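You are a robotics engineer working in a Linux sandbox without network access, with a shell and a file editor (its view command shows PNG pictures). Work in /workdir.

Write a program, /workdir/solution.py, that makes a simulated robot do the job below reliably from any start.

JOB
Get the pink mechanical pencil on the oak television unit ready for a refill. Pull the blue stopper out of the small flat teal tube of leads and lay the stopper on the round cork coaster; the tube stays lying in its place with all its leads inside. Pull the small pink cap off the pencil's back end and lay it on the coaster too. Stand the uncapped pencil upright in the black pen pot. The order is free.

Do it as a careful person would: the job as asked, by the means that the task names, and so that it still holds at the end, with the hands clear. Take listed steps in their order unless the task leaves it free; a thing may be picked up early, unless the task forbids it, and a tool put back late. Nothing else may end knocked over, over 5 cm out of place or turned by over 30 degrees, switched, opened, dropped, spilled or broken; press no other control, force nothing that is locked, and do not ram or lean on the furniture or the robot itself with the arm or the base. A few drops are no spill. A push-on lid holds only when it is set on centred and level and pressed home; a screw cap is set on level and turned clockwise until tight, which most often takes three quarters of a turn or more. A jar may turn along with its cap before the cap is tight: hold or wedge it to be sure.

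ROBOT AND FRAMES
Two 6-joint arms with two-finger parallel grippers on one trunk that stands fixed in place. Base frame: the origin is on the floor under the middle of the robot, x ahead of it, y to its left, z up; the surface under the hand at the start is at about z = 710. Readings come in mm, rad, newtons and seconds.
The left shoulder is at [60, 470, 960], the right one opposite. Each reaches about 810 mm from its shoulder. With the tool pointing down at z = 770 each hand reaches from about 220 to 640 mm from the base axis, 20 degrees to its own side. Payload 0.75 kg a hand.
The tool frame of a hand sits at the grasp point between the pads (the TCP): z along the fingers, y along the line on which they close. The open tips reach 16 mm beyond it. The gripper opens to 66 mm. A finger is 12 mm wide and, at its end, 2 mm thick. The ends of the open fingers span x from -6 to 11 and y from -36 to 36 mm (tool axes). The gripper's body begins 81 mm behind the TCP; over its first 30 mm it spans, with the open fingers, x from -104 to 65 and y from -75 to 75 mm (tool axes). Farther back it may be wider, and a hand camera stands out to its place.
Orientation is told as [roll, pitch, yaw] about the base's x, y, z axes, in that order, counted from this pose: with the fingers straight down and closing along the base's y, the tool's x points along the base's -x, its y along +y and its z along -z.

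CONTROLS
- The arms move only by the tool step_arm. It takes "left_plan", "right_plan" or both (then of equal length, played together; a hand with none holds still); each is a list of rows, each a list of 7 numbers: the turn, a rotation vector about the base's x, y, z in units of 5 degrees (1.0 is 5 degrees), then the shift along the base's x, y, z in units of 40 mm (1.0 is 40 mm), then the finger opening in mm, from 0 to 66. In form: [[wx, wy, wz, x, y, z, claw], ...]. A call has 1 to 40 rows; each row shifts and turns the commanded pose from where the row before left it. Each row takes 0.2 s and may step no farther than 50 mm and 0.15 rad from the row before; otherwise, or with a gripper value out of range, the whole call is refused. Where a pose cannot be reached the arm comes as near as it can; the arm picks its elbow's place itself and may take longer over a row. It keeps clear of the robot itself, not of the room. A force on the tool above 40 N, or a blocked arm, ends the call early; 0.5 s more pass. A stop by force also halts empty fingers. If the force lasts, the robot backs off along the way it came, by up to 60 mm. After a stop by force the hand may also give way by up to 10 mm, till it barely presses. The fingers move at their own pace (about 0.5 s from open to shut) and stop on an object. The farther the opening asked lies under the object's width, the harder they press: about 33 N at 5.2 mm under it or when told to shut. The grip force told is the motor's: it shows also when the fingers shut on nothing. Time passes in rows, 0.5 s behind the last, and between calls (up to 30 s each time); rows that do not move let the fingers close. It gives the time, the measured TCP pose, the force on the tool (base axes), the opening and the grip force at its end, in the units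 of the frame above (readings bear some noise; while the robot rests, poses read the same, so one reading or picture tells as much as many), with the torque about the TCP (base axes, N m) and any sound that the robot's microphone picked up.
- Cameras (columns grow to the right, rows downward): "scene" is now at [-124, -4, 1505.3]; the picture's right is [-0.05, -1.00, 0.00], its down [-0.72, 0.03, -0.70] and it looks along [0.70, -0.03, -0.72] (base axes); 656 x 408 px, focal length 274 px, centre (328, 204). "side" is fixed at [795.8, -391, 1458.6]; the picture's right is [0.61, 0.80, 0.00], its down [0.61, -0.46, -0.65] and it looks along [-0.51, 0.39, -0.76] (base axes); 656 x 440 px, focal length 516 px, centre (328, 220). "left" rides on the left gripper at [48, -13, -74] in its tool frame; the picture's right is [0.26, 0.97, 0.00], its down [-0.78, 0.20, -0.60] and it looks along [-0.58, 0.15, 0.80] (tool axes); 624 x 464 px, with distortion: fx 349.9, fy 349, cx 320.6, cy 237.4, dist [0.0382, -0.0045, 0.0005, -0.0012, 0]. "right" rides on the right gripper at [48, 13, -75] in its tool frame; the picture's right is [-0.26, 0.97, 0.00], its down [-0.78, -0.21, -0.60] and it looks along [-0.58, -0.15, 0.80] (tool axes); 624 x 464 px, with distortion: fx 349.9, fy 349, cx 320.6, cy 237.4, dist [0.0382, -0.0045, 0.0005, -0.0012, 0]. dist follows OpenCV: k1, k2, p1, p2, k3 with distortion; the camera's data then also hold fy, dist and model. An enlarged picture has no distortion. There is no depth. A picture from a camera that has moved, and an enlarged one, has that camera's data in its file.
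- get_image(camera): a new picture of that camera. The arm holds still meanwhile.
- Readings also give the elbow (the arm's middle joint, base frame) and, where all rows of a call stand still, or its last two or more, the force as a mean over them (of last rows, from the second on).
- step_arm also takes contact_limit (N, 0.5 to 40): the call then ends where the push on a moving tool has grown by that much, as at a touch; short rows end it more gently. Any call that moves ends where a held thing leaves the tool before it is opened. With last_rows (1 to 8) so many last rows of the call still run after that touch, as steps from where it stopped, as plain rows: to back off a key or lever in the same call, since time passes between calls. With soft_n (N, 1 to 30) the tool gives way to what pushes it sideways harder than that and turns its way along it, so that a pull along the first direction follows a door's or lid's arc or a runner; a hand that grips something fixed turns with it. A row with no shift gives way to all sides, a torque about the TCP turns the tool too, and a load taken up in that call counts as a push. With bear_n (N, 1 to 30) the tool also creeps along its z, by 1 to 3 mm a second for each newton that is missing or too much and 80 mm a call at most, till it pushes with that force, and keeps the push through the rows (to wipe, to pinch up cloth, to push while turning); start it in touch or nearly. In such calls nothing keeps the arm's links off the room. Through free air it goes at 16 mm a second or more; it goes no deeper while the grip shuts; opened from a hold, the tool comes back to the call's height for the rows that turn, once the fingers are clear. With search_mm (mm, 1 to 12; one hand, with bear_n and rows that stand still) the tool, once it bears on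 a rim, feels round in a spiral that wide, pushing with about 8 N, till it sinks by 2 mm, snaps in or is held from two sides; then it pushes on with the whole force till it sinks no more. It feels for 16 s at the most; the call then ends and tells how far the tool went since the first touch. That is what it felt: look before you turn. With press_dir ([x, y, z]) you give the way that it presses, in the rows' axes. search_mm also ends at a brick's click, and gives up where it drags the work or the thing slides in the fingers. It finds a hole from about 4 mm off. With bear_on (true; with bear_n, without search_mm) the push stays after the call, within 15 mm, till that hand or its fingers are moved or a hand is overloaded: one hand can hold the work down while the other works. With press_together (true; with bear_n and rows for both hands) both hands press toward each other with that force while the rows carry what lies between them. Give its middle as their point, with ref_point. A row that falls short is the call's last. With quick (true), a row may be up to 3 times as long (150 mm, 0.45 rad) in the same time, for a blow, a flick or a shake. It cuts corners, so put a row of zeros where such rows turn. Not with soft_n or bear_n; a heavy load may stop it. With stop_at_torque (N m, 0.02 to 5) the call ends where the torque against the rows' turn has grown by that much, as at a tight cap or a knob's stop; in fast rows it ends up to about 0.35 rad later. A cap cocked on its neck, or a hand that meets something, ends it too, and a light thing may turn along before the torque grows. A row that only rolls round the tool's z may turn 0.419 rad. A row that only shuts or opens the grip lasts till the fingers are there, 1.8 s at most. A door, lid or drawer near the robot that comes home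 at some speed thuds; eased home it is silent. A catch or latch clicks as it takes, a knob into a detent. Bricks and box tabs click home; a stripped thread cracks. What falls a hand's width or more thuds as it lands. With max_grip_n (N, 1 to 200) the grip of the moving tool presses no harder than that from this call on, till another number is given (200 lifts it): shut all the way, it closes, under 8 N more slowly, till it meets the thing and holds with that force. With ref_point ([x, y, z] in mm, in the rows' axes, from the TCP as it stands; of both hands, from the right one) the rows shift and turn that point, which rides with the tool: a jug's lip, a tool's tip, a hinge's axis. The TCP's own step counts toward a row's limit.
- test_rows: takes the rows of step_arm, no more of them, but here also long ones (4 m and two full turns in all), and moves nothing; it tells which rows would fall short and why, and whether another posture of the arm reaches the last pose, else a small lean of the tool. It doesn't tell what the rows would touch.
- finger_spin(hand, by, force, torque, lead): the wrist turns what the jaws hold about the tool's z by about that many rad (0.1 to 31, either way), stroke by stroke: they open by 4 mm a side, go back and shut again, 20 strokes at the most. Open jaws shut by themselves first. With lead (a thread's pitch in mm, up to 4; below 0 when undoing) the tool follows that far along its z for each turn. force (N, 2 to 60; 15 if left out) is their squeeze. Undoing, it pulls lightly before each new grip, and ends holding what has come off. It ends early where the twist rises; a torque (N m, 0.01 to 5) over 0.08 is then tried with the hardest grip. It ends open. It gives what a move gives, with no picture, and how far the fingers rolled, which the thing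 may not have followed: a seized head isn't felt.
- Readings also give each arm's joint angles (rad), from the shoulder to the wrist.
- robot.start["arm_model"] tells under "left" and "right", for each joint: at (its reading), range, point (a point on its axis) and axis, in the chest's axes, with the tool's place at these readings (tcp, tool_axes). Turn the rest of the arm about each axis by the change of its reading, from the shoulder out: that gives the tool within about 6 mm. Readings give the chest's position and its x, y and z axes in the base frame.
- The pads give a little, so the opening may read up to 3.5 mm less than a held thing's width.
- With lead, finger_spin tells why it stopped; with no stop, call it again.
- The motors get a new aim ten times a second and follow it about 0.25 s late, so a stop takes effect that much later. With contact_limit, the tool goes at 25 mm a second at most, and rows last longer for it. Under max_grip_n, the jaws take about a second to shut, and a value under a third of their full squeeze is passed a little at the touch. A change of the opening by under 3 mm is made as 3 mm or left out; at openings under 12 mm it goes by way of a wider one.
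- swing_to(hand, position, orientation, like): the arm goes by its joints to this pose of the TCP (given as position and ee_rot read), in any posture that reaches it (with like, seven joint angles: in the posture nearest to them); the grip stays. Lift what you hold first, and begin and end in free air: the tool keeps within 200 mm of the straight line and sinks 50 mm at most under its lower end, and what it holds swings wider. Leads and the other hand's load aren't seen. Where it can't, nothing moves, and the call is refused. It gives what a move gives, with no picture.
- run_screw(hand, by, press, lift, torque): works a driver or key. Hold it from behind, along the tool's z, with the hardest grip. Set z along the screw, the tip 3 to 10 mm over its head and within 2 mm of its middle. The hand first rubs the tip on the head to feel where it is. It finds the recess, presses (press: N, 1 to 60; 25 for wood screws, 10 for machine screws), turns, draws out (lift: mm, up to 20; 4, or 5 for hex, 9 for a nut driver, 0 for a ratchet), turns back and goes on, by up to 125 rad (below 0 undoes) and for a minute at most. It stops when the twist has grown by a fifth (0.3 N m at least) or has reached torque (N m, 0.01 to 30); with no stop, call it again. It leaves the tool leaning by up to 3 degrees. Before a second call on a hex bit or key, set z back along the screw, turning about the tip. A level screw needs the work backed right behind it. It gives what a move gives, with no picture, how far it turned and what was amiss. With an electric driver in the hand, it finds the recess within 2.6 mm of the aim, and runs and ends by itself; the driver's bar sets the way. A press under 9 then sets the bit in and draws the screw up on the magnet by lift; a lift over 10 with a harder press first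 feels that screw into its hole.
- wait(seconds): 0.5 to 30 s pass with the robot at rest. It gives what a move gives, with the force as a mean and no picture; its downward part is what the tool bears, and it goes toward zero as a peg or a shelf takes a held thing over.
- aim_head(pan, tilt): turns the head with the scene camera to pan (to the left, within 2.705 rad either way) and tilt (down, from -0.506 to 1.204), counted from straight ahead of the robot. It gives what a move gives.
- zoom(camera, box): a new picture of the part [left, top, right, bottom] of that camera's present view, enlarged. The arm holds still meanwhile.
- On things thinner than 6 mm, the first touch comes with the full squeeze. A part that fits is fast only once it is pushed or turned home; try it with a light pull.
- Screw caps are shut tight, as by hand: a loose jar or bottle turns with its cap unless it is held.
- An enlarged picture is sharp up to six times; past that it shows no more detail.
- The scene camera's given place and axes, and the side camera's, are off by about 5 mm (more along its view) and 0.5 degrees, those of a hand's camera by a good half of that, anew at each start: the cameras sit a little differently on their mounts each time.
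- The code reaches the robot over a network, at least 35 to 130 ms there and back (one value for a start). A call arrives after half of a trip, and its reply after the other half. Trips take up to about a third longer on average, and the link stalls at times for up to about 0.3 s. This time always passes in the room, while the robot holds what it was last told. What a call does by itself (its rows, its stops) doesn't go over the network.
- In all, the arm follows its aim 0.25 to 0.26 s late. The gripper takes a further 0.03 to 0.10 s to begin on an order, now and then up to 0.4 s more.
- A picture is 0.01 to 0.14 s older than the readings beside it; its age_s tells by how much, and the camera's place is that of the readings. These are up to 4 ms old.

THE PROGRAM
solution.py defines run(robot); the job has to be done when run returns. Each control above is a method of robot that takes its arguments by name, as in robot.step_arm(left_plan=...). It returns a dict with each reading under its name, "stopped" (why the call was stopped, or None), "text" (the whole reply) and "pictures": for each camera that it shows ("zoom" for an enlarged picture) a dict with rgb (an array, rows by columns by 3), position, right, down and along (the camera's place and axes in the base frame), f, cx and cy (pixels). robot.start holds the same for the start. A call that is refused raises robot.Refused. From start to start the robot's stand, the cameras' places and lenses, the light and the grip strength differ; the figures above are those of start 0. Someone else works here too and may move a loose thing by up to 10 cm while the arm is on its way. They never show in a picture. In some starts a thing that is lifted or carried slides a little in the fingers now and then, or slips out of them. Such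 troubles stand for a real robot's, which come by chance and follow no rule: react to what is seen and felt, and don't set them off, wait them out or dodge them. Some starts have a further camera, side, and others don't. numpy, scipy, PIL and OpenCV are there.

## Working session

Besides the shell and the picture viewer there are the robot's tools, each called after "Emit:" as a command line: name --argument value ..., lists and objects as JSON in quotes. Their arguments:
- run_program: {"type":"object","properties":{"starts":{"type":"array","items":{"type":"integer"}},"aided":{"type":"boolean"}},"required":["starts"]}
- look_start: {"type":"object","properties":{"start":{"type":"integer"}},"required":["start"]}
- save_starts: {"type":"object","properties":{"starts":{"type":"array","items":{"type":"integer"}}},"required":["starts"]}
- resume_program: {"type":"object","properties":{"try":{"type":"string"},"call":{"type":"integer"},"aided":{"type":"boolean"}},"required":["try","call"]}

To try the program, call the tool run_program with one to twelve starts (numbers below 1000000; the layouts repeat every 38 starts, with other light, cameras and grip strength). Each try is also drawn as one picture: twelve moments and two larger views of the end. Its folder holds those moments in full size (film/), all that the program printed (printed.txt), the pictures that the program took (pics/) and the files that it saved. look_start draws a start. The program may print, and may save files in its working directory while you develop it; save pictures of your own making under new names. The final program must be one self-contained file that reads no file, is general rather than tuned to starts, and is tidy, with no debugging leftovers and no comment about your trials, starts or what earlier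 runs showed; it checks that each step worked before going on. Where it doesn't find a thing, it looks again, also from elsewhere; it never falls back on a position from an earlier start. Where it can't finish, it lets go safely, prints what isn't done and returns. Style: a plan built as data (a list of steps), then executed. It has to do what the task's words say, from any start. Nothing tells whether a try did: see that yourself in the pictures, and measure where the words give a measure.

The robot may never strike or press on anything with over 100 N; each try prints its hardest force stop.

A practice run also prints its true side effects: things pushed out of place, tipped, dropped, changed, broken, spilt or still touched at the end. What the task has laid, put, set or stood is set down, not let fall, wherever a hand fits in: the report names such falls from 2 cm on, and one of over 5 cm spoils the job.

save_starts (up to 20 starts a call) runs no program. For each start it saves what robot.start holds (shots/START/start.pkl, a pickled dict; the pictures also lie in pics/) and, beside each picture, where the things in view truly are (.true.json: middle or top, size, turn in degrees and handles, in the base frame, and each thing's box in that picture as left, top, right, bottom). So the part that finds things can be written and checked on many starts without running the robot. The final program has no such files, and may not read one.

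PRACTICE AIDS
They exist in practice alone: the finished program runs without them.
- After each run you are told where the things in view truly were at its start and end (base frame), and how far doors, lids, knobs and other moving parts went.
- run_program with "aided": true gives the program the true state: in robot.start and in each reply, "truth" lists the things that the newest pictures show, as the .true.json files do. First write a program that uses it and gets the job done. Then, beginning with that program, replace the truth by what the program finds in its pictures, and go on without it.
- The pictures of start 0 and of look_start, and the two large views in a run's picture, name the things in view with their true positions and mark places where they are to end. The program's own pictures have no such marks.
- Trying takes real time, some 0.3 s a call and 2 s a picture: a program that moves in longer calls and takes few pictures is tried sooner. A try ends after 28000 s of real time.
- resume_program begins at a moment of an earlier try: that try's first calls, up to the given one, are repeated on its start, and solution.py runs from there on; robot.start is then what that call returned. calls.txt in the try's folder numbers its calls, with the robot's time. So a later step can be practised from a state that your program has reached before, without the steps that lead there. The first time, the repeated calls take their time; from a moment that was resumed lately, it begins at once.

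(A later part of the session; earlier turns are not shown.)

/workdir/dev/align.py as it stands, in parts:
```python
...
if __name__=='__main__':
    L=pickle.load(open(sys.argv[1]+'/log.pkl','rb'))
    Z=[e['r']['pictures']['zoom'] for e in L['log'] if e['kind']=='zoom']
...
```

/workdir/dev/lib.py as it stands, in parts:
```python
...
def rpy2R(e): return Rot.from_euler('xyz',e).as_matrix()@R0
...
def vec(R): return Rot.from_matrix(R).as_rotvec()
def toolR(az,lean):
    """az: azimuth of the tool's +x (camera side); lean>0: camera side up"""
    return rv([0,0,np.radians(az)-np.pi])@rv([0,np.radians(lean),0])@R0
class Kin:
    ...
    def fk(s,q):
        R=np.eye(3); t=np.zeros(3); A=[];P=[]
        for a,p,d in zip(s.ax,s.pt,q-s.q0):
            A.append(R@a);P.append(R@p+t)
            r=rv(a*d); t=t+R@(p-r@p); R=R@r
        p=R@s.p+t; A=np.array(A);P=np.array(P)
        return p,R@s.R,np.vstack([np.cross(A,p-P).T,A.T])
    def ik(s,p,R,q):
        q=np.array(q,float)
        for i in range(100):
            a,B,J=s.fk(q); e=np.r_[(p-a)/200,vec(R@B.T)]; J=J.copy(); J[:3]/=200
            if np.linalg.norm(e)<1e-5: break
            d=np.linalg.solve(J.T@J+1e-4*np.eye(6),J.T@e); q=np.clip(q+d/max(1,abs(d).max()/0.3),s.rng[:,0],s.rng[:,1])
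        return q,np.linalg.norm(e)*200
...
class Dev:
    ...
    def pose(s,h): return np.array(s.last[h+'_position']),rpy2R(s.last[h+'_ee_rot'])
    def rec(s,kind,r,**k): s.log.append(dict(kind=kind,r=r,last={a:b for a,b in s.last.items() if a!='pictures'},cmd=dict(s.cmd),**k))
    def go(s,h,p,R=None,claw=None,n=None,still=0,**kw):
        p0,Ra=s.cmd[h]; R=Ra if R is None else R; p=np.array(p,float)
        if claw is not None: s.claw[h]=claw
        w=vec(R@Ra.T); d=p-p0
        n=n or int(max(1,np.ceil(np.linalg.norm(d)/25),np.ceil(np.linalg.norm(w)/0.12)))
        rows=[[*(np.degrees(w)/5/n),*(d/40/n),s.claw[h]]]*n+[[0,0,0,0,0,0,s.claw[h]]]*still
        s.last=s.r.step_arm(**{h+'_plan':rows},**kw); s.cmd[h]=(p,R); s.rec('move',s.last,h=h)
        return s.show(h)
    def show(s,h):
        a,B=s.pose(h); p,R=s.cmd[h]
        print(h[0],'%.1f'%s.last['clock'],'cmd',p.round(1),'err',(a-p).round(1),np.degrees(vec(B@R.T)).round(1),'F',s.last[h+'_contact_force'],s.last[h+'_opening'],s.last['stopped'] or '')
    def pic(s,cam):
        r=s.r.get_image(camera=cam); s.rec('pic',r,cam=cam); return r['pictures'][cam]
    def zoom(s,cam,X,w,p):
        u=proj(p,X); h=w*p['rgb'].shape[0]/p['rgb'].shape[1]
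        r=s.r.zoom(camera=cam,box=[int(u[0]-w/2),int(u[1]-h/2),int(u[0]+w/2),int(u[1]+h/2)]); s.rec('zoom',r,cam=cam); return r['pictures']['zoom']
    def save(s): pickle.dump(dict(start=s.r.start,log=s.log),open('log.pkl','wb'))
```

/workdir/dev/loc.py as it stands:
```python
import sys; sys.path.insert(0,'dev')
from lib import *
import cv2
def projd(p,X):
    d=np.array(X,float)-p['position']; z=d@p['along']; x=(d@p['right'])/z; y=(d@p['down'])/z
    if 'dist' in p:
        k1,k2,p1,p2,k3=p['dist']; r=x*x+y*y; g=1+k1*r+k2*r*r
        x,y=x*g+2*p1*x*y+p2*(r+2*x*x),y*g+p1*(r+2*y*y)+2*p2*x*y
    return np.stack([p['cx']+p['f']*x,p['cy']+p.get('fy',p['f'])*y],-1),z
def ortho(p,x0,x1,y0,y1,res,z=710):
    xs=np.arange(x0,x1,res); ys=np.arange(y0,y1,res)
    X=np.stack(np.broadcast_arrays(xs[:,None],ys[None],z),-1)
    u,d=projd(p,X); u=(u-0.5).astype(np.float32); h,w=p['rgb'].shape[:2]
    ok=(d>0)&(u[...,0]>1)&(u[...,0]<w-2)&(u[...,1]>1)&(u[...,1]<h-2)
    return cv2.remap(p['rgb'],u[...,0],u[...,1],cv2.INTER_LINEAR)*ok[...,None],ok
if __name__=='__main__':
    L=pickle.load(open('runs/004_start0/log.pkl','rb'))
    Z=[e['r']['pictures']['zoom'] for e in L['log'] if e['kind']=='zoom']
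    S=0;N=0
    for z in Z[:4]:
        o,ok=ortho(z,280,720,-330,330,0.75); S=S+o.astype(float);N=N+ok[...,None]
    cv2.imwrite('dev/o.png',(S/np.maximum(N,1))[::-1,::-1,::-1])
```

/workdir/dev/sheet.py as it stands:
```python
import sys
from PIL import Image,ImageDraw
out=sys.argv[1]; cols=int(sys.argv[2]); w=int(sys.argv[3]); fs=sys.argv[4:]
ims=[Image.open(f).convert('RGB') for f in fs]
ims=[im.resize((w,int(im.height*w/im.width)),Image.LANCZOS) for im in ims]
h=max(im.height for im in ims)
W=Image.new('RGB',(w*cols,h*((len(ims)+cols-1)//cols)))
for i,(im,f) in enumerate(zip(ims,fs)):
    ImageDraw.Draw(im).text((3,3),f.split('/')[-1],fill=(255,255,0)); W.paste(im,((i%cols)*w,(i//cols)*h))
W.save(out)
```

```bash
cd /workdir; cat > dev/fit.py <<'E'
import sys; sys.path.insert(0,'dev')
from lib import *
np.set_printoptions(linewidth=200,suppress=True,precision=1)
for run in sys.argv[1:]:
    am,out=pickle.load(open(run+'/al.pkl','rb'))
    for h in('left','right'):
        K=Kin(am[h],np.array([0,0,960.])); A=[];b=[]
        for hh,last,dt,dw,cc in out:
            if hh!=h or cc<0.72: continue
            q=np.array(last[h+'_joint angles'])[[0,1,3,4,5,6]]; p,R,J=K.fk(q)
            Z=np.zeros((3,3)); I=np.eye(3)
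            A.append(np.hstack([J,np.vstack([I,Z]),np.vstack([R,Z]),np.vstack([Z,R]),np.vstack([-np.cross(I,p-[450,0,710]),I])])); b.append(np.r_[dt,dw])
        A=np.array(A);b=np.array(b); w=np.array([1,1,1,200,200,200.])/0.7
        pri=np.r_[[.05]*6,[12,12,5],[3]*3,[.006]*3,[.006]*3]
        Aw=(A*w[None,:,None]).reshape(-1,18); x=np.linalg.solve(Aw.T@Aw+np.diag(pri**-2),Aw.T@(b*w).ravel())
        r=b-A@x
        print(run,h,'joints deg',np.degrees(x[:6]),'base',x[6:9],'mount',x[9:12],np.degrees(x[12:15]),np.degrees(x[15:]))
        print(' rms',r[:,:3].std(0),np.degrees(r[:,3:].std(0)),'max',abs(r[:,:3]).max(0),np.degrees(abs(r[:,3:]).max(0)))
        if h=='left': print(np.hstack([r[:,:3],np.degrees(r[:,3:])]).T)
E
python3 dev/fit.py runs/004_start0 runs/004_start4
```

```text
runs/004_start0 left joints deg [ 0.1 -0.4  0.   0.5 -1.7  2.4] base [ 7.6  5.  -3.1] mount [-5.9 -0.4  1.1] [-0.4  0.  -0. ] [-0.   0.1 -0.1]
 rms [0.3 0.6 0.4] [0.3 0.1 0.2] max [0.7 1.2 0.7] [0.9 0.2 0.4]
[[-0.2  0.   0.1  0.2  0.1  0.1 -0.3 -0.5 -0.1  0.  -0.1  0.7 -0.1 -0.5 -0.2  0.4  0.1  0.1  0. ]
 [ 0.5  0.   0.3 -0.1 -0.1 -0.1 -0.3 -0.6  0.1 -1.1  0.1 -1.   1.2 -0.2  0.   0.2 -0.2  1.1  0.2]
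 [-0.  -0.3 -0.3 -0.1 -0.3 -0.1  0.4  0.5  0.2 -0.3  0.1 -0.2  0.2  0.4  0.4  0.6 -0.7 -0.6  0.2]
 [-0.   0.1 -0.   0.1 -0.   0.1 -0.1 -0.   0.   0.6  0.1  0.5 -0.1  0.  -0.  -0.1 -0.2 -0.9 -0. ]
 [-0.1 -0.1 -0.1 -0.  -0.  -0.  -0.1 -0.1 -0.   0.  -0.   0.   0.2  0.2  0.1  0.1 -0.2  0.2 -0.1]
 [-0.  -0.  -0.1  0.1 -0.1  0.1 -0.1 -0.1 -0.  -0.   0.1  0.4 -0.  -0.1 -0.  -0.2 -0.2  0.3 -0. ]]
runs/004_start0 right joints deg [-1.1 -1.   1.1  4.2 -1.9  1.5] base [10.6  1.5 -2.3] mount [-1.  -1.2  1. ] [-0.1 -0.4  0. ] [-0.   0.4  0. ]
 rms [0.8 1.2 1.4] [0.5 0.6 0.3] max [2.1 3.2 4.6] [1.2 1.6 0.9]
runs/004_start4 left joints deg [ 0.6 -0.2 -0.1 -2.3  0.8  5.2] base [12.9  1.2 -1.2] mount [1.2 0.1 4.4] [ 0.   0.4 -0.1] [ 0.3  0.3 -0.1]
 rms [0.4 1.1 1. ] [0.3 0.4 0.3] max [0.8 3.  3.6] [0.9 1.7 1. ]
[[-0.5  0.2  0.6  0.   0.8  0.4 -0.2 -0.5 -0.3  0.4  0.4 -0.3  0.  -0.2 -0.5  0.2  0.1 -0.3 -0.5]
 [ 0.3 -0.   1.   0.5 -2.3  0.4 -0.1 -0.4  0.4  0.6  0.3  0.2  3.   0.6 -0.8 -1.2 -1.6 -0.9 -0. ]
 [ 0.7 -0.6 -0.7 -0.9 -1.  -0.8 -0.2  0.1 -0.2  0.4  0.1  3.6 -0.   0.8  0.5 -0.9 -0.8 -0.1 -0. ]
 [ 0.1  0.2  0.   0.1  0.9  0.1 -0.1 -0.1 -0.3 -0.3 -0.1  0.8 -0.4 -0.3 -0.3 -0.3 -0.3 -0.2  0.1]
 [-0.2 -0.2 -0.2 -0.2  0.1 -0.1 -0.   0.1 -0.1 -0.1 -0.1  1.7  0.   0.1  0.  -0.1 -0.2 -0.  -0.2]
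 [ 0.1  0.1  0.   0.1  0.3  0.1 -0.1 -0.1 -0.2 -0.2 -0.   1.  -0.2 -0.1 -0.1 -0.3 -0.3 -0.2  0.1]]
runs/004_start4 right joints deg [-0.  -0.5  0.3  0.4 -0.6 -2. ] base [11.5 -0.9 -1.6] mount [ 1.4 -1.1 -0.2] [ 0.  -0.2 -0. ] [-0.2 -0.   0.1]
 rms [0.6 0.6 0.6] [0.3 0.4 0. ] max [2.  1.9 1.6] [1.2 1.3 0.1]
```

```bash
cd /workdir; sed -i "s/        print(h\[0\],'%.1f'/        if 0: print(h[0],'%.1f'/" dev/lib.py; cat > /tmp/exp.py <<'E'
def run(robot):
    D=Dev(robot); s=robot.start
    T={t['name']:np.array(t['centre']) for t in s['truth']}
    o=T['lead tube']-[415,120,713]
    D.go('left',(300,380,950),toolR(180,0)); D.go('right',(300,-380,950),toolR(180,0))
    sc=D.pic('scene')
    D.zoom('scene',(470,0,710)+o,200,sc)
    for h,sg in (('left',1),('right',-1)):
        K=Kin(s['arm_model'][h],np.array(s['chest position']))
        for P,R in ([((400,120,790),toolR(250,25))] if sg>0 else [((420,-100,790),toolR(90,30)),((440,60,800),toolR(50,-40))]):
            D.go(h,P,R)
            q=np.array(D.last[h+'_joint angles'])[[0,1,3,4,5,6]]; q,_=K.ik(*D.cmd[h],q)
            for d in [1]*8+[-1]*16+[1]*16:
                q=q+d*np.array([2,-5,4,4,4,3])*1e-3; p,R,_=K.fk(q); D.go(h,p,R,n=1); D.log[-1]['ramp']=d
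            if sg>0 or P[1]<0:
                for c in (66,45,24,12):
                    D.go(h,D.cmd[h][0],claw=c,n=1,still=1); p=D.pic(h)
                    if c in(45,24): D.rec('zoom',robot.zoom(camera=h,box=[180,70,460,278]),cam=h)
                D.zoom('scene',D.pose(h)[0]+[0,0,40],90,sc); D.zoom('side',D.pose(h)[0]+[0,0,40],160,s['pictures']['side'])
                D.go(h,D.cmd[h][0],claw=66,n=1,still=1)
        D.go(h,(300,380*sg,950),toolR(180,0))
    D.save()
E
cat dev/lib.py /tmp/exp.py > solution.py
```

```text
(no output)
```

Emit:
run_program --starts '[0,8]' --aided true

```text
start 0: the program crashed; ended at 102 s after 115 calls; force stops 0; side effects: none; picture: runs/005_start0/film.png
truly, at the start (base frame, mm): lead tube middle [415.0, 120.0, 713.0], turned -90.0 degrees; pink pencil button middle [469.0, -129.0, 715.0], slid to -0.0 (shut 0.0, open 3.0); mechanical pencil middle [470.0, -61.0, 716.0], turned 0.0 degrees; pen pot middle [590.0, -150.0, 759.0], turned -90.0 degrees; lead tube cap middle [380.0, 120.0, 713.0], turned -90.0 degrees; fine pencil lead middle [416.0, 118.0, 712.0], turned -90.0 degrees; coaster middle [560.0, 50.0, 713.0], turned -90.0 degrees; pencil cap middle [469.0, -133.0, 715.0], turned 0.0 degrees
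truly, at the end (base frame, mm): lead tube middle [415.0, 120.0, 713.0], turned -90.0 degrees; mechanical pencil middle [470.0, -61.0, 716.0], turned 0.0 degrees; pen pot middle [590.0, -150.0, 759.0], turned -90.0 degrees; lead tube cap middle [380.0, 120.0, 713.0], turned -90.0 degrees; coaster middle [560.0, 50.0, 713.0], turned -90.0 degrees; paper sheet middle [730.0, -54.0, 710.0], its own corners [[621.0, 91.0, 710.0], [629.0, -206.0, 710.0], [838.0, -200.0, 710.0], [831.0, 97.0, 710.0]], 100% lying open
truly, parts that move: pink pencil button slides from 0 (shut) to 3 (open) mm: -0 at the start, -0 to -0 on the way, -0 at the end
Traceback (most recent call last):
  File "solution.py", line 69, in run
    q=q+d*np.array([2,-5,4,4,4,3])*1e-3; p,R,_=K.fk(q); D.go(h,p,R,n=1); D.log[-1]['ramp']=d
                                                        ~~~~^^^^^^^^^^^
  File "solution.py", line 45, in go
    s.last=s.r.step_arm(**{h+'_plan':rows},**kw); s.cmd[h]=(p,R); s.rec('move',s.last,h=h)
           ~~~~~~~~~~~~^^^^^^^^^^^^^^^^^^^^^^^^^
Refused: row 1 steps farther than a row can; nothing moved

start 8: the program crashed; ended at 90 s after 115 calls; force stops 0; side effects: none; picture: runs/005_start8/film.png
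truly, at the start (base frame, mm): lead tube middle [415.0, 120.0, 713.0], turned -90.0 degrees; pink pencil button middle [469.0, -129.0, 715.0], slid to -0.0 (shut 0.0, open 3.0); mechanical pencil middle [470.0, -61.0, 716.0], turned 0.0 degrees; pen pot middle [590.0, -150.0, 759.0], turned -90.0 degrees; lead tube cap middle [380.0, 120.0, 713.0], turned -90.0 degrees; pencil cap middle [469.0, -133.0, 715.0], turned 0.0 degrees; coaster middle [560.0, 50.0, 713.0], turned -90.0 degrees
truly, at the end (base frame, mm): lead tube middle [415.0, 120.0, 713.0], turned -90.0 degrees; pink pencil button middle [469.0, -129.0, 715.0], slid to -0.0 (shut 0.0, open 3.0); mechanical pencil middle [470.0, -61.0, 716.0], turned 0.0 degrees; pen pot middle [590.0, -150.0, 759.0], turned -90.0 degrees; fine pencil lead middle [416.0, 118.0, 712.0], turned -90.0 degrees; fine pencil lead middle [414.0, 119.0, 712.0], turned -90.0 degrees; fine pencil lead middle [412.0, 119.0, 712.0], turned -90.0 degrees; fine pencil lead middle [415.0, 120.0, 712.0], turned -90.0 degrees; fine pencil lead middle [413.0, 121.0, 712.0], turned -90.0 degrees; fine pencil lead middle [416.0, 122.0, 712.0], turned -90.0 degrees; lead tube cap middle [380.0, 120.0, 713.0], turned -90.0 degrees; coaster middle [560.0, 50.0, 713.0], turned -90.0 degrees; paper sheet middle [730.0, -55.0, 710.0], its own corners [[621.0, 91.0, 710.0], [628.0, -206.0, 710.0], [838.0, -200.0, 710.0], [831.0, 97.0, 710.0]], 100% lying open
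truly, parts that move: pink pencil button slides from 0 (shut) to 3 (open) mm: -0 at the start, -0 to -0 on the way, -0 at the end
Traceback (most recent call last):
  File "solution.py", line 69, in run
    q=q+d*np.array([2,-5,4,4,4,3])*1e-3; p,R,_=K.fk(q); D.go(h,p,R,n=1); D.log[-1]['ramp']=d
                                                        ~~~~^^^^^^^^^^^
  File "solution.py", line 45, in go
    s.last=s.r.step_arm(**{h+'_plan':rows},**kw); s.cmd[h]=(p,R); s.rec('move',s.last,h=h)
           ~~~~~~~~~~~~^^^^^^^^^^^^^^^^^^^^^^^^^
Refused: row 1 steps farther than a row can; nothing moved
```

```bash
cd /workdir; cat >> dev/lib.py <<'E'
def Rz(a): c,s=np.cos(a),np.sin(a); return np.array([[c,-s,0],[s,c,0],[0,0,1.]])
def Ry(a): c,s=np.cos(a),np.sin(a); return np.array([[c,0,s],[0,1.,0],[-s,0,c]])
class AK:
    def __init__(s,m,chest):
        pt=np.array(m['point'])+chest; s.S=pt[1]; s.sg=np.sign(m['axis'][0][2])
        u,f=pt[3]-pt[1],pt[5]-pt[3]; s.L1,s.L2=np.linalg.norm(u),np.linalg.norm(f); s.L3=np.linalg.norm(m['tcp']+chest-pt[5])
        s.b=np.arccos(u[2]/s.L1)-m['at'][1]
    def fk(s,q):
        A=Rz(s.sg*q[0]); F=A@Ry(q[1]+q[2]); R=F@Rz(s.sg*q[3])@Ry(q[4])@Rz(s.sg*q[5])
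        return s.S+s.L1*(A@Ry(q[1]+s.b))[:,2]+s.L2*F[:,2]+s.L3*R[:,2],R
    def ik(s,p,R):
        w=p-s.L3*R[:,2]-s.S; d=np.linalg.norm(w); az=np.arctan2(w[1],w[0])
        e=np.arccos(np.clip((d*d-s.L1**2-s.L2**2)/(2*s.L1*s.L2),-1,1))
        q2=np.arccos(w[2]/d)-np.arctan2(s.L2*np.sin(e),s.L1+s.L2*np.cos(e))-s.b; q3=e+s.b
        W=(Rz(az)@Ry(q2+q3)).T@R
        return np.array([s.sg*az,q2,q3,s.sg*np.arctan2(W[1,2],W[0,2]),np.arccos(W[2,2]),s.sg*np.arctan2(W[2,1],-W[2,0])])
def goq(D,K,h,q1):
    p0,Ra=D.cmd[h]; q0=K.ik(p0,Ra); n=int(min(40,max(1,np.ceil(abs((q1-q0)*[2.5,2.5,2.5,1.5,1.5,1]).max()/.1)))); rows=[]
    for i in range(1,n+1):
        p,R=K.fk(q0+(q1-q0)*i/n); rows.append([*np.degrees(vec(R@Ra.T))/5,*(p-p0)/40,D.claw[h]]); p0,Ra=p,R
    D.last=D.r.step_arm(**{h+'_plan':rows}); D.cmd[h]=(p0,Ra); D.rec('move',D.last,h=h)
E
python3 - <<'E'
import sys; sys.path.insert(0,'dev')
from lib import *
np.set_printoptions(precision=3,suppress=True)
s=pickle.load(open('shots/5/start.pkl','rb'))
for h in('left','right'):
    K=AK(s['arm_model'][h],np.array(s['chest position'])); print(K.S,K.L1,K.L2,K.L3,K.b)
    print(K.ik(np.array(s[h+'_position']),rpy2R(s[h+'_ee_rot'])),s[h+'_joint angles'])
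for P,R in [((420,-100,790),toolR(90,30)),((440,60,800),toolR(50,-40)),((440,60,800),toolR(230,-40)),((440,60,730),toolR(30,33))]: print(K.ik(np.array(P),R))
E
python3 - <<'E'
s=open('/tmp/exp.py').read()
s=s.replace("K=Kin(s","K=AK(s").replace("D.go(h,P,R)\n","goq(D,K,h,K.ik(np.array(P,float),R))\n").replace("q=np.array(D.last[h+'_joint angles'])[[0,1,3,4,5,6]]; q,_=K.ik(*D.cmd[h],q)","q=K.ik(*D.cmd[h])").replace("p,R,_=K.fk","p,R=K.fk").replace("toolR(50,-40)","toolR(230,-40)").replace("        D.go(h,(300,380*sg,950),toolR(180,0))\n    D.save","        goq(D,K,h,K.ik(np.array([300,380*sg,950.]),toolR(180,0)))\n    D.save")
s=s.replace("            goq(D,K,h,K.ik(np.array(P,float),R))\n","            goq(D,K,h,K.ik(np.array([300,200*sg,950.]),toolR(180,0))); goq(D,K,h,K.ik(np.array(P)+[0,0,100.],R)); goq(D,K,h,K.ik(np.array(P,float),R))\n")
open('/tmp/exp.py','w').write(s)
E
cat dev/lib.py /tmp/exp.py > solution.py
```

```text
[ 60.1 470.  959.9] 305.8520884349165 300.02589888207984 199.71745041432902 0.19573705534200664
[ 0.897  0.252  1.387 -0.001  1.515  0.895] [0.897, 0.251, 0.0, 1.386, 0.0, 1.517, 0.894]
[  60.1 -470.   959.9] 305.84435584133314 299.9584137843111 199.7146714690734 0.1959168765425986
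[ 0.902  0.271  1.288 -0.001  1.596  0.902] [0.902, 0.271, 0.0, 1.288, 0.0, 1.595, 0.901]
[0.644 0.643 1.663 0.737 0.637 1.655]
[ 0.936  1.384  0.196  0.053  2.258 -3.059]
[ 0.968  0.869  1.246 -0.186  0.336  0.248]
[ 1.03   1.092  0.993 -0.49   0.596 -2.291]
```

Emit:
run_program --starts '[0,8]' --aided true

```text
start 0: the program crashed; ended at 64 s after 63 calls; force stops 0; side effects: none; picture: runs/006_start0/film.png
truly, at the start (base frame, mm): lead tube middle [415.0, 120.0, 713.0], turned -90.0 degrees; pink pencil button middle [469.0, -129.0, 715.0], slid to -0.0 (shut 0.0, open 3.0); mechanical pencil middle [470.0, -61.0, 716.0], turned 0.0 degrees; pen pot middle [590.0, -150.0, 759.0], turned -90.0 degrees; lead tube cap middle [380.0, 120.0, 713.0], turned -90.0 degrees; fine pencil lead middle [416.0, 118.0, 712.0], turned -90.0 degrees; coaster middle [560.0, 50.0, 713.0], turned -90.0 degrees; pencil cap middle [469.0, -133.0, 715.0], turned 0.0 degrees
truly, at the end (base frame, mm): lead tube middle [415.0, 120.0, 713.0], turned -90.0 degrees; pink pencil button middle [469.0, -129.0, 715.0], slid to -0.0 (shut 0.0, open 3.0); mechanical pencil middle [470.0, -61.0, 716.0], turned 0.0 degrees; pen pot middle [590.0, -150.0, 759.0], turned -90.0 degrees; pencil cap middle [469.0, -133.0, 715.0], turned 0.0 degrees; lead tube cap middle [380.0, 120.0, 713.0], turned -90.0 degrees; fine pencil lead middle [414.0, 119.0, 712.0], turned -90.0 degrees; fine pencil lead middle [416.0, 118.0, 712.0], turned -90.0 degrees; coaster middle [560.0, 50.0, 713.0], turned -90.0 degrees
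truly, parts that move: pink pencil button slides from 0 (shut) to 3 (open) mm: -0 at the start, -0 to -0 on the way, -0 at the end
Traceback (most recent call last):
  File "solution.py", line 87, in run
    goq(D,K,h,K.ik(np.array([300,200*sg,950.]),toolR(180,0))); goq(D,K,h,K.ik(np.array(P)+[0,0,100.],R)); goq(D,K,h,K.ik(np.array(P,float),R))
                                                               ~~~^^^^^^^^^^^^^^^^^^^^^^^^^^^^^^^^^^^^^^
  File "solution.py", line 76, in goq
    D.last=D.r.step_arm(**{h+'_plan':rows}); D.cmd[h]=(p0,Ra); D.rec('move',D.last,h=h)
           ~~~~~~~~~~~~^^^^^^^^^^^^^^^^^^^^
Refused: row 8 steps farther than a row can; nothing moved

start 8: the program crashed; ended at 57 s after 63 calls; force stops 0; side effects: none; picture: runs/006_start8/film.png
truly, at the start (base frame, mm): lead tube middle [415.0, 120.0, 713.0], turned -90.0 degrees; pink pencil button middle [469.0, -129.0, 715.0], slid to -0.0 (shut 0.0, open 3.0); mechanical pencil middle [470.0, -61.0, 716.0], turned 0.0 degrees; pen pot middle [590.0, -150.0, 759.0], turned -90.0 degrees; lead tube cap middle [380.0, 120.0, 713.0], turned -90.0 degrees; pencil cap middle [469.0, -133.0, 715.0], turned 0.0 degrees; coaster middle [560.0, 50.0, 713.0], turned -90.0 degrees
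truly, at the end (base frame, mm): lead tube middle [415.0, 120.0, 713.0], turned -90.0 degrees; pink pencil button middle [469.0, -129.0, 715.0], slid to -0.0 (shut 0.0, open 3.0); mechanical pencil middle [470.0, -61.0, 716.0], turned 0.0 degrees; pen pot middle [590.0, -150.0, 759.0], turned -90.0 degrees; pencil cap middle [469.0, -133.0, 715.0], turned 0.0 degrees; lead tube cap middle [380.0, 120.0, 713.0], turned -90.0 degrees; fine pencil lead middle [413.0, 121.0, 712.0], turned -90.0 degrees; fine pencil lead middle [416.0, 122.0, 712.0], turned -90.0 degrees; fine pencil lead middle [412.0, 119.0, 712.0], turned -90.0 degrees; fine pencil lead middle [415.0, 120.0, 712.0], turned -90.0 degrees; fine pencil lead middle [414.0, 119.0, 712.0], turned -90.0 degrees; fine pencil lead middle [416.0, 118.0, 712.0], turned -90.0 degrees; coaster middle [560.0, 50.0, 713.0], turned -90.0 degrees
truly, parts that move: pink pencil button slides from 0 (shut) to 3 (open) mm: -0 at the start, -0 to -0 on the way, -0 at the end
Traceback (most recent call last):
  File "solution.py", line 87, in run
    goq(D,K,h,K.ik(np.array([300,200*sg,950.]),toolR(180,0))); goq(D,K,h,K.ik(np.array(P)+[0,0,100.],R)); goq(D,K,h,K.ik(np.array(P,float),R))
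                                                               ~~~^^^^^^^^^^^^^^^^^^^^^^^^^^^^^^^^^^^^^^
  File "solution.py", line 76, in goq
    D.last=D.r.step_arm(**{h+'_plan':rows}); D.cmd[h]=(p0,Ra); D.rec('move',D.last,h=h)
           ~~~~~~~~~~~~^^^^^^^^^^^^^^^^^^^^
Refused: row 8 steps farther than a row can; nothing moved
```

```bash
cd /workdir; sed -i 's/abs((q1-q0)\*\[2.5,2.5,2.5,1.5,1.5,1\]).max()\/.1/abs((q1-q0)*[2.5,2.5,2.5,1.5,1.5,1.5]).max()\/.1/' dev/lib.py; sed -i 's/,((440,60,800),toolR(230,-40))/,((490,90,800),toolR(235,-40))/' /tmp/exp.py; cat dev/lib.py /tmp/exp.py > solution.py
```

```text
(no output)
```

Emit:
run_program --starts '[0,8]' --aided true

```text
start 0: the program ran to its end; ended at 165 s after 161 calls; force stops 0; side effects: none; picture: runs/007_start0/film.png
truly, at the start (base frame, mm): lead tube middle [415.0, 120.0, 713.0], turned -90.0 degrees; pink pencil button middle [469.0, -129.0, 715.0], slid to -0.0 (shut 0.0, open 3.0); mechanical pencil middle [470.0, -61.0, 716.0], turned 0.0 degrees; pen pot middle [590.0, -150.0, 759.0], turned -90.0 degrees; lead tube cap middle [380.0, 120.0, 713.0], turned -90.0 degrees; fine pencil lead middle [416.0, 118.0, 712.0], turned -90.0 degrees; coaster middle [560.0, 50.0, 713.0], turned -90.0 degrees; pencil cap middle [469.0, -133.0, 715.0], turned 0.0 degrees
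truly, at the end (base frame, mm): lead tube middle [415.0, 120.0, 713.0], turned -90.0 degrees; mechanical pencil middle [470.0, -61.0, 716.0], turned 0.0 degrees; pen pot middle [590.0, -150.0, 759.0], turned -90.0 degrees; lead tube cap middle [380.0, 120.0, 713.0], turned -90.0 degrees
truly, parts that move: pink pencil button slides from 0 (shut) to 3 (open) mm: -0 at the start, -0 to -0 on the way, -0 at the end

start 8: the program ran to its end; ended at 150 s after 161 calls; force stops 0; side effects: none; picture: runs/007_start8/film.png
truly, at the start (base frame, mm): lead tube middle [415.0, 120.0, 713.0], turned -90.0 degrees; pink pencil button middle [469.0, -129.0, 715.0], slid to -0.0 (shut 0.0, open 3.0); mechanical pencil middle [470.0, -61.0, 716.0], turned 0.0 degrees; pen pot middle [590.0, -150.0, 759.0], turned -90.0 degrees; lead tube cap middle [380.0, 120.0, 713.0], turned -90.0 degrees; pencil cap middle [469.0, -133.0, 715.0], turned 0.0 degrees; coaster middle [560.0, 50.0, 713.0], turned -90.0 degrees
truly, at the end (base frame, mm): lead tube middle [415.0, 120.0, 713.0], turned -90.0 degrees; pink pencil button middle [469.0, -129.0, 715.0], slid to -0.0 (shut 0.0, open 3.0); mechanical pencil middle [470.0, -61.0, 716.0], turned 0.0 degrees; pen pot middle [590.0, -150.0, 759.0], turned -90.0 degrees; lead tube cap middle [380.0, 120.0, 713.0], turned -90.0 degrees; fine pencil lead middle [413.0, 121.0, 712.0], turned -90.0 degrees; fine pencil lead middle [416.0, 122.0, 712.0], turned -90.0 degrees; fine pencil lead middle [412.0, 119.0, 712.0], turned -90.0 degrees; fine pencil lead middle [415.0, 120.0, 712.0], turned -90.0 degrees; fine pencil lead middle [414.0, 119.0, 712.0], turned -90.0 degrees; fine pencil lead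 middle [416.0, 118.0, 712.0], turned -90.0 degrees
truly, parts that move: pink pencil button slides from 0 (shut) to 3 (open) mm: -0 at the start, -0 to -0 on the way, -0 at the end
```

```bash
cd /workdir; python3 -c "import matplotlib; print(matplotlib.__version__)"; cat > dev/ramp.py <<'E'
import sys; sys.path.insert(0,'dev')
from lib import *
import cv2
img=np.full((6*170,6*250,3),255,np.uint8); row=0
for run in sys.argv[1:]:
    L=pickle.load(open(run+'/log.pkl','rb')); s=L['start']; E=[e for e in L['log'] if 'ramp' in e]
    for k in range(0,len(E),40):
        ee=E[k:k+40]; h=ee[0]['h']; K=AK(s['arm_model'][h],np.array(s['chest position']))
        err=np.array([np.array(e['r'][h+'_joint angles'])[[0,1,3,4,5,6]]-K.ik(*e['cmd'][h]) for e in ee])*1000
        for j in range(6):
            o=np.array([j*250+5,row*170+85]); m=(err[:,j].max()+err[:,j].min())/2
            pts=np.array([o+[i*6,-(v-m)*2.4] for i,v in enumerate(err[:,j])]).astype(np.int32)
            cv2.polylines(img,[pts],False,(200,0,0),1); [cv2.circle(img,tuple(p),2,(0,0,200),-1) for p in pts]
            cv2.putText(img,'%s q%d %.0f..%.0f'%(h[0],j+1,err[:,j].min(),err[:,j].max()),(j*250+5,row*170+12),0,.45,(0,0,0))
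        row+=1
cv2.imwrite('dev/o.png',img)
E
python3 dev/ramp.py runs/007_start0 runs/007_start8; python3 dev/sheet.py dev/s.png 4 440 $(ls runs/007_start0/pics/*.png | grep -v -e 000_ -e scene | tail -n +2)
```

```text
Traceback (most recent call last):
  File "<string>", line 1, in <module>
    import matplotlib; print(matplotlib.__version__)
    ^^^^^^^^^^^^^^^^^
ModuleNotFoundError: No module named 'matplotlib'
```

View /workdir/dev/o.png

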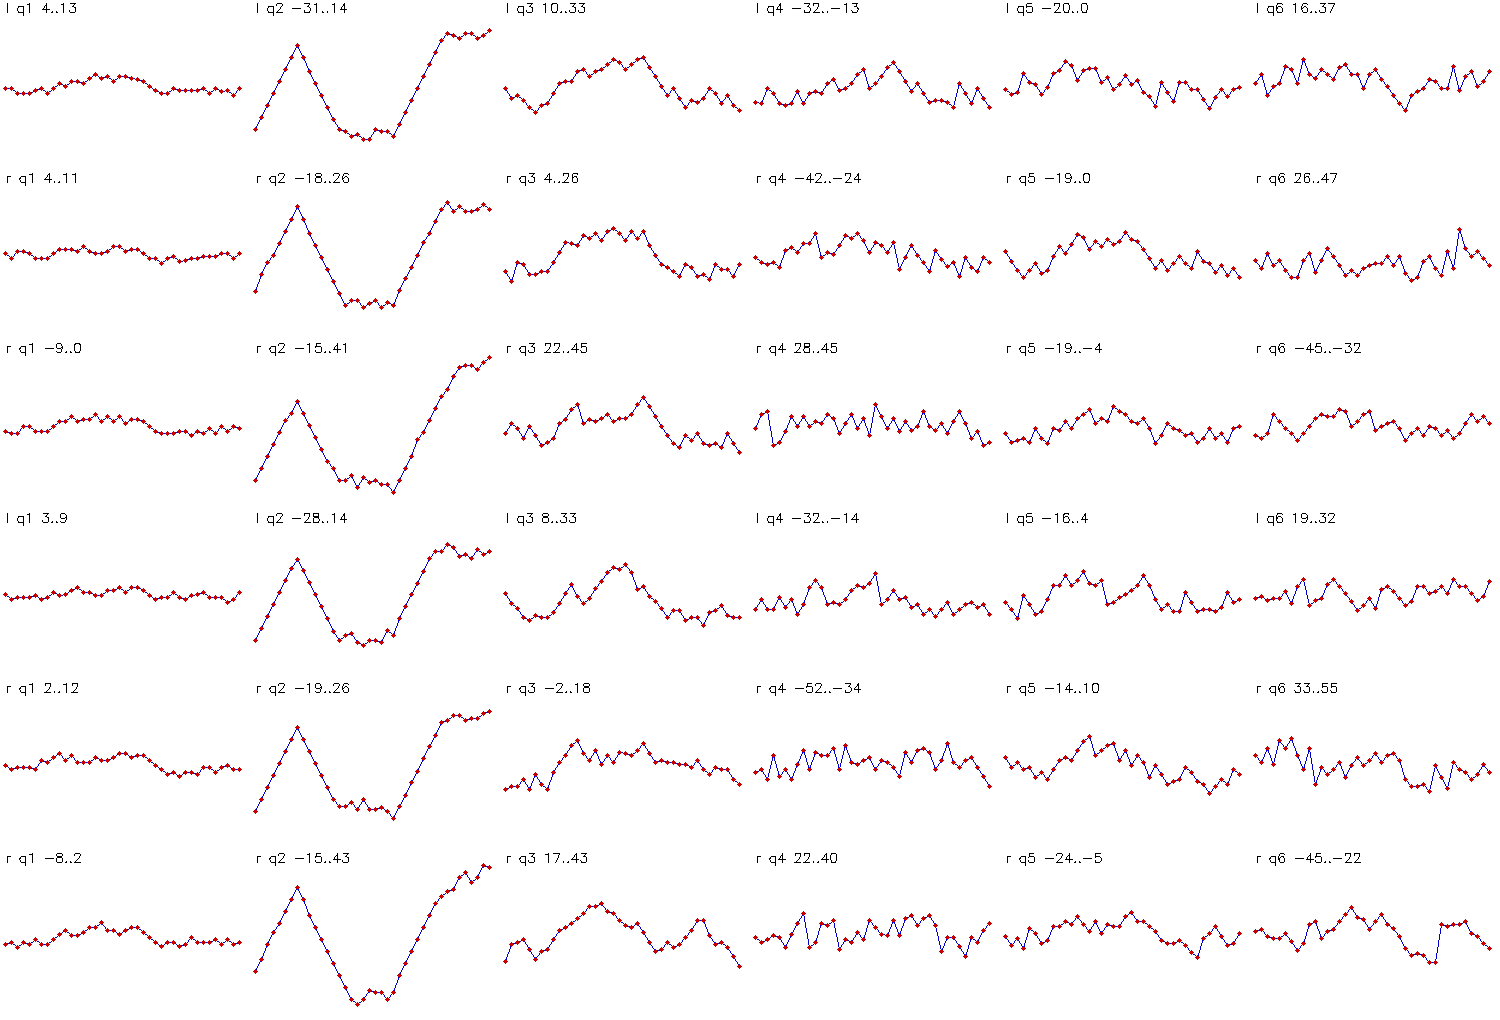

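View /workdir/dev/s.png

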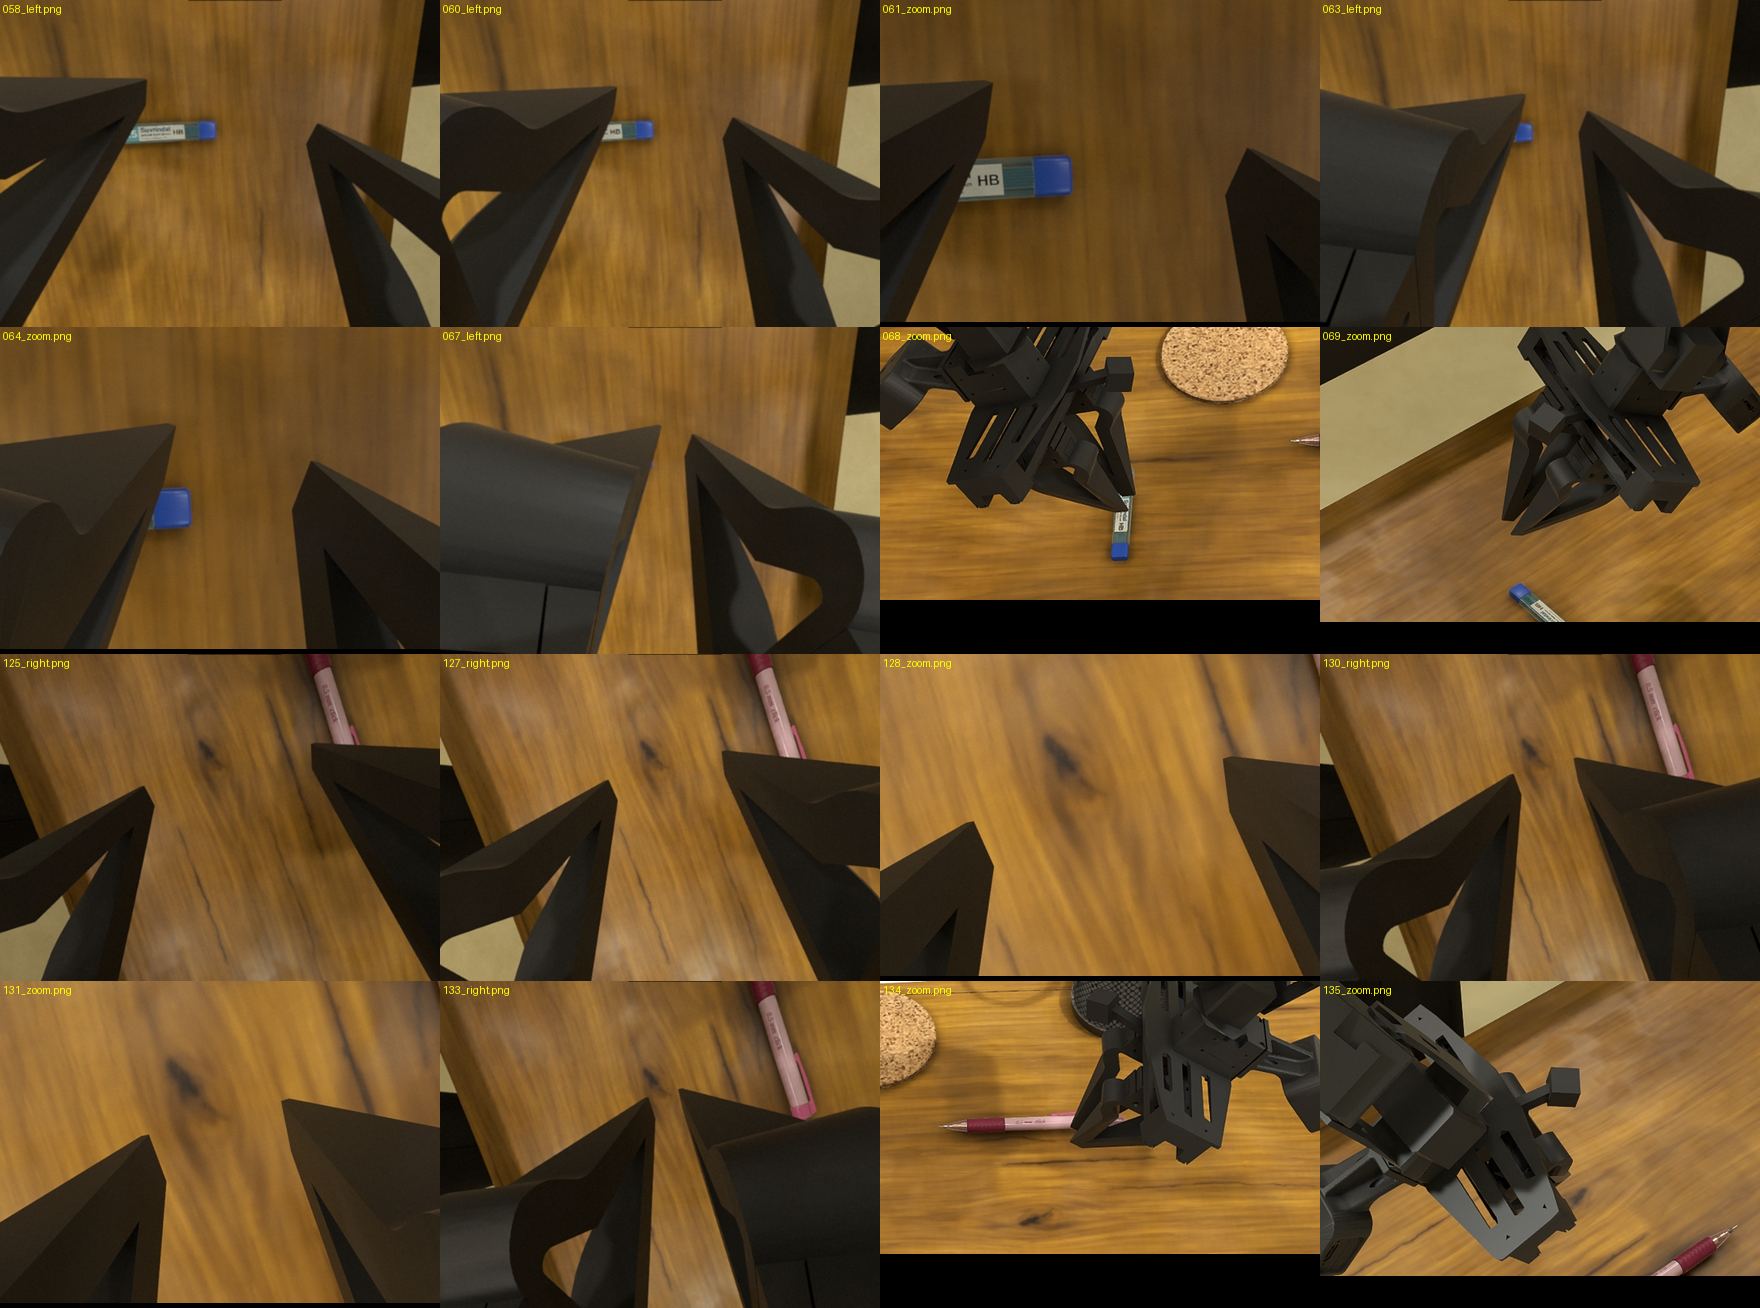

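```bash
cd /workdir; cat > dev/tips.py <<'E'
import sys; sys.path.insert(0,'dev')
from loc import *
from scipy.optimize import least_squares
np.set_printoptions(linewidth=200,suppress=True,precision=1)
def totool(p,last,h):
    t=np.array(last[h+'_position']); R=rpy2R(last[h+'_ee_rot']); q=dict(p)
    q['position']=R.T@(p['position']-t)
    for k in('right','down','along'): q[k]=R.T@p[k]
    return q
for run in sys.argv[1:]:
  L=pickle.load(open(run+'/log.pkl','rb'))
  for h in('left','right'):
    obs=[]
    for e in L['log']:
        if e['kind'] in('pic','zoom') and e['cam']==h:
            p=totool(list(e['r']['pictures'].values())[0],e['last'],h); op=e['last'][h+'_opening']
            if op<20: continue
            f=cv2.GaussianBlur(p['rgb'].astype(np.float32),(0,0),.8); g=f[...,0]-f[...,2]*.0
            u,_=projd(p,[0,0,16]); wood=np.median(g[int(u[1])-30:int(u[1])+30,int(u[0])-8:int(u[0])+8])
            m=cv2.resize(g,None,fx=3,fy=3,interpolation=cv2.INTER_CUBIC)<(wood+40)/2-5
            n,lab=cv2.connectedComponents(m.astype(np.uint8))
            for sg in(-1,1):
                v,_=projd(p,[2,sg*(op/2+6),0]); l=lab[int(v[1]*3),int(v[0]*3)]
                c=max(cv2.findContours((lab==l).astype(np.uint8),cv2.RETR_EXTERNAL,cv2.CHAIN_APPROX_NONE)[0],key=len)
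                P=(cv2.approxPolyDP(c,4 if e['kind']=='pic' else 6,True)[:,0]+.5)/3
                a,_=projd(p,[8,sg*op/2,16]); sc=p['f']/350
                P=P[np.linalg.norm(P-a,axis=1)<70*sc]
                # rays cut with the plane of the pad
                r=(P-[p['cx'],p['cy']])/p['f']; r2=(r**2).sum(1)[:,None]; r=r/(1+0.0382*r2*('dist' in p)); d=r[:,:1]*p['right']+r[:,1:]*p['down']+p['along']
                X=p['position']+d*((16-p['position'][2])/d[:,2])[:,None]; X[:,1]=sg*X[:,1]-op/2
                print(run[-1],h,e['kind'],op,sg,X[np.argsort(-X[:,0])][:,:2].round(1).tolist())
E
python3 dev/tips.py runs/007_start0 runs/007_start8
```

```text
0 left pic 66.0 -1 [[14.0, 0.7], [12.4, 0.3], [3.9, 0.2], [-1.9, 2.3], [-6.1, 3.2], [-9.1, 5.4]]
0 left pic 66.0 1 [[13.9, 3.8], [13.8, 1.7], [3.8, 1.6]]
0 left pic 45.0 -1 [[14.2, 0.1], [13.3, 4.4], [3.7, -0.3], [0.6, 0.0], [-1.9, 1.4], [-8.7, -3.5], [-9.6, -2.9], [-9.9, 2.9], [-11.7, 2.6], [-14.9, 4.2]]
0 left pic 45.0 1 [[14.4, 2.0], [13.6, 1.2], [4.5, 1.2]]
0 left zoom 45.0 -1 [[14.5, -0.1], [14.4, 1.8], [4.5, -0.4], [0.2, -3.0], [-0.8, 0.7], [-1.4, 1.0], [-7.3, -3.9], [-8.2, -3.4], [-8.5, -3.5], [-9.1, 2.8], [-9.3, 2.3], [-9.6, -1.4], [-9.9, -0.7], [-10.0, 2.9], [-10.1, -1.5], [-10.2, -2.5], [-11.8, 0.9], [-12.8, 3.4]]
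0 left zoom 45.0 1 [[14.6, 1.3], [14.5, 3.2], [11.7, 17.4], [4.5, 1.2]]
0 left pic 24.0 -1 [[14.1, 0.1], [13.3, 3.8], [3.4, -3.4], [3.0, -4.8], [2.6, -0.6], [1.7, -3.5], [0.9, -5.7], [0.7, -4.6], [-3.9, -6.7], [-6.2, -5.3], [-6.9, -2.8], [-7.8, -0.0], [-8.2, -1.8], [-10.5, 1.2]]
0 left pic 24.0 1 [[14.2, 2.3], [14.2, 0.9], [3.3, 1.1]]
0 left zoom 24.0 -1 [[14.5, -0.1], [14.4, 1.5], [3.5, -4.2], [3.2, -5.1], [3.0, -0.4], [2.8, -1.2], [-3.4, -7.0], [-6.0, -5.0], [-6.7, -3.0], [-7.7, -0.5], [-7.9, 0.4], [-8.2, -1.9], [-8.4, -1.3], [-8.7, 0.7]]
0 left zoom 24.0 1 [[14.4, 2.4], [14.4, 0.7], [4.3, 0.7]]
0 right pic 66.0 -1 [[9.0, -0.3], [8.4, -0.8], [-0.3, -0.9], [-9.4, 4.7]]
0 right pic 66.0 1 [[24.2, 2.6], [20.8, 4.4], [19.9, 3.3], [18.8, 5.5], [9.4, 3.6], [9.1, 2.2], [8.6, 8.5], [8.1, 8.0], [7.1, 10.3], [4.7, 17.1], [-1.2, 2.0]]
0 right pic 45.0 -1 [[8.8, 0.1], [8.3, -0.7], [-0.8, -0.7]]
0 right pic 45.0 1 [[9.5, 4.0], [8.6, 1.8], [8.5, 5.0], [6.9, 8.2], [-1.6, 1.9]]
0 right zoom 45.0 -1 [[9.1, 0.7], [9.0, -0.8], [3.6, 21.2], [-0.9, -0.8]]
0 right zoom 45.0 1 [[9.4, 4.0], [9.2, 2.0], [8.3, 5.7], [3.5, 17.8], [-1.7, 1.9]]
0 right pic 24.0 -1 [[8.8, -0.7], [8.5, 1.6], [8.4, -1.1], [-2.1, -0.6]]
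0 right pic 24.0 1 [[9.1, 2.4], [8.3, 1.8], [7.5, 15.8], [6.8, 15.5], [3.6, 16.1], [3.2, 15.5], [2.9, 16.8], [2.0, 17.6], [-1.1, 1.7]]
0 right zoom 24.0 -1 [[9.2, 0.4], [9.1, -1.2], [-0.7, -1.2]]
0 right zoom 24.0 1 [[9.3, 3.2], [9.3, 1.8], [8.0, 15.5], [6.5, 16.3], [6.2, 15.5], [3.5, 16.2], [3.3, 15.9], [3.1, 16.7], [2.6, 17.3], [-0.7, 1.6]]
8 left pic 66.0 -1 [[6.2, -0.4], [6.0, 1.5], [-3.3, -0.7], [-9.6, 0.9]]
8 left pic 66.0 1 [[6.2, 1.1], [5.4, 0.4], [-3.1, 0.4]]
8 left pic 45.1 -1 [[6.2, -0.3], [6.2, 1.1], [-5.3, -0.9], [-7.9, 0.3], [-14.4, 1.7]]
8 left pic 45.1 1 [[6.4, 1.3], [5.8, 0.5], [-3.0, 0.5]]
8 left zoom 45.1 -1 [[6.5, -0.6], [6.3, 1.2], [-3.4, -0.9], [-7.0, -0.4], [-8.2, 0.3], [-9.6, 0.1], [-9.9, 0.6]]
8 left zoom 45.1 1 [[6.4, 2.3], [6.4, 0.5], [0.3, 23.0], [-3.3, 0.4]]
8 left pic 24.0 -1 [[6.3, -0.4], [5.2, 2.5], [-0.9, -4.7], [-1.3, -1.3], [-1.6, -6.1], [-1.8, -2.4], [-2.8, -4.8], [-3.9, -6.9], [-6.3, -7.8], [-7.9, -6.3], [-8.5, -7.6], [-10.6, -1.3], [-11.4, -0.4], [-11.6, -3.3]]
8 left pic 24.0 1 [[6.2, 1.0], [6.2, 2.6], [5.4, 0.7], [-4.4, 1.1]]
8 left zoom 24.0 -1 [[6.5, -0.7], [6.5, 0.8], [-0.9, -3.9], [-1.2, -6.3], [-1.3, -1.2], [-2.0, -2.0], [-7.7, -8.3], [-8.7, -7.8], [-9.3, -1.4], [-10.5, -3.8], [-10.5, -1.5], [-10.9, -1.9], [-11.2, -0.4], [-11.3, -1.5], [-11.6, -3.1], [-11.6, -1.0], [-12.2, -0.4]]
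8 left zoom 24.0 1 [[6.5, 2.2], [6.4, 0.8], [-3.5, 0.7]]
8 right pic 66.0 -1 [[8.4, -3.2], [8.0, -3.9], [-0.4, -4.1]]
8 right pic 66.0 1 [[10.7, 1.0], [9.5, 1.2], [8.9, 1.7], [4.5, 14.7], [-0.9, 1.2], [-7.3, 3.1]]
8 right pic 45.1 -1 [[8.2, -1.5], [8.2, -2.9], [-1.9, -2.7]]
8 right pic 45.1 1 [[8.5, 2.2], [8.1, 1.1], [5.3, 10.3], [5.2, 11.7], [3.3, 14.6], [-1.3, 1.2]]
8 right zoom 45.1 -1 [[8.4, -3.0], [8.4, -1.6], [1.3, 22.3], [-1.1, -3.2]]
8 right zoom 45.1 1 [[8.7, 1.1], [8.7, 2.7], [2.5, 17.6], [-0.8, 1.1]]
8 right pic 24.0 -1 [[8.0, -3.2], [8.0, -1.1], [-0.5, -3.3]]
8 right pic 24.0 1 [[8.5, 2.6], [8.2, 4.4], [-1.8, 2.3]]
8 right zoom 24.0 -1 [[8.4, -1.9], [8.3, -3.3], [-1.1, -3.3]]
8 right zoom 24.0 1 [[8.7, 3.7], [8.6, 2.3], [-0.7, 2.2]]
```

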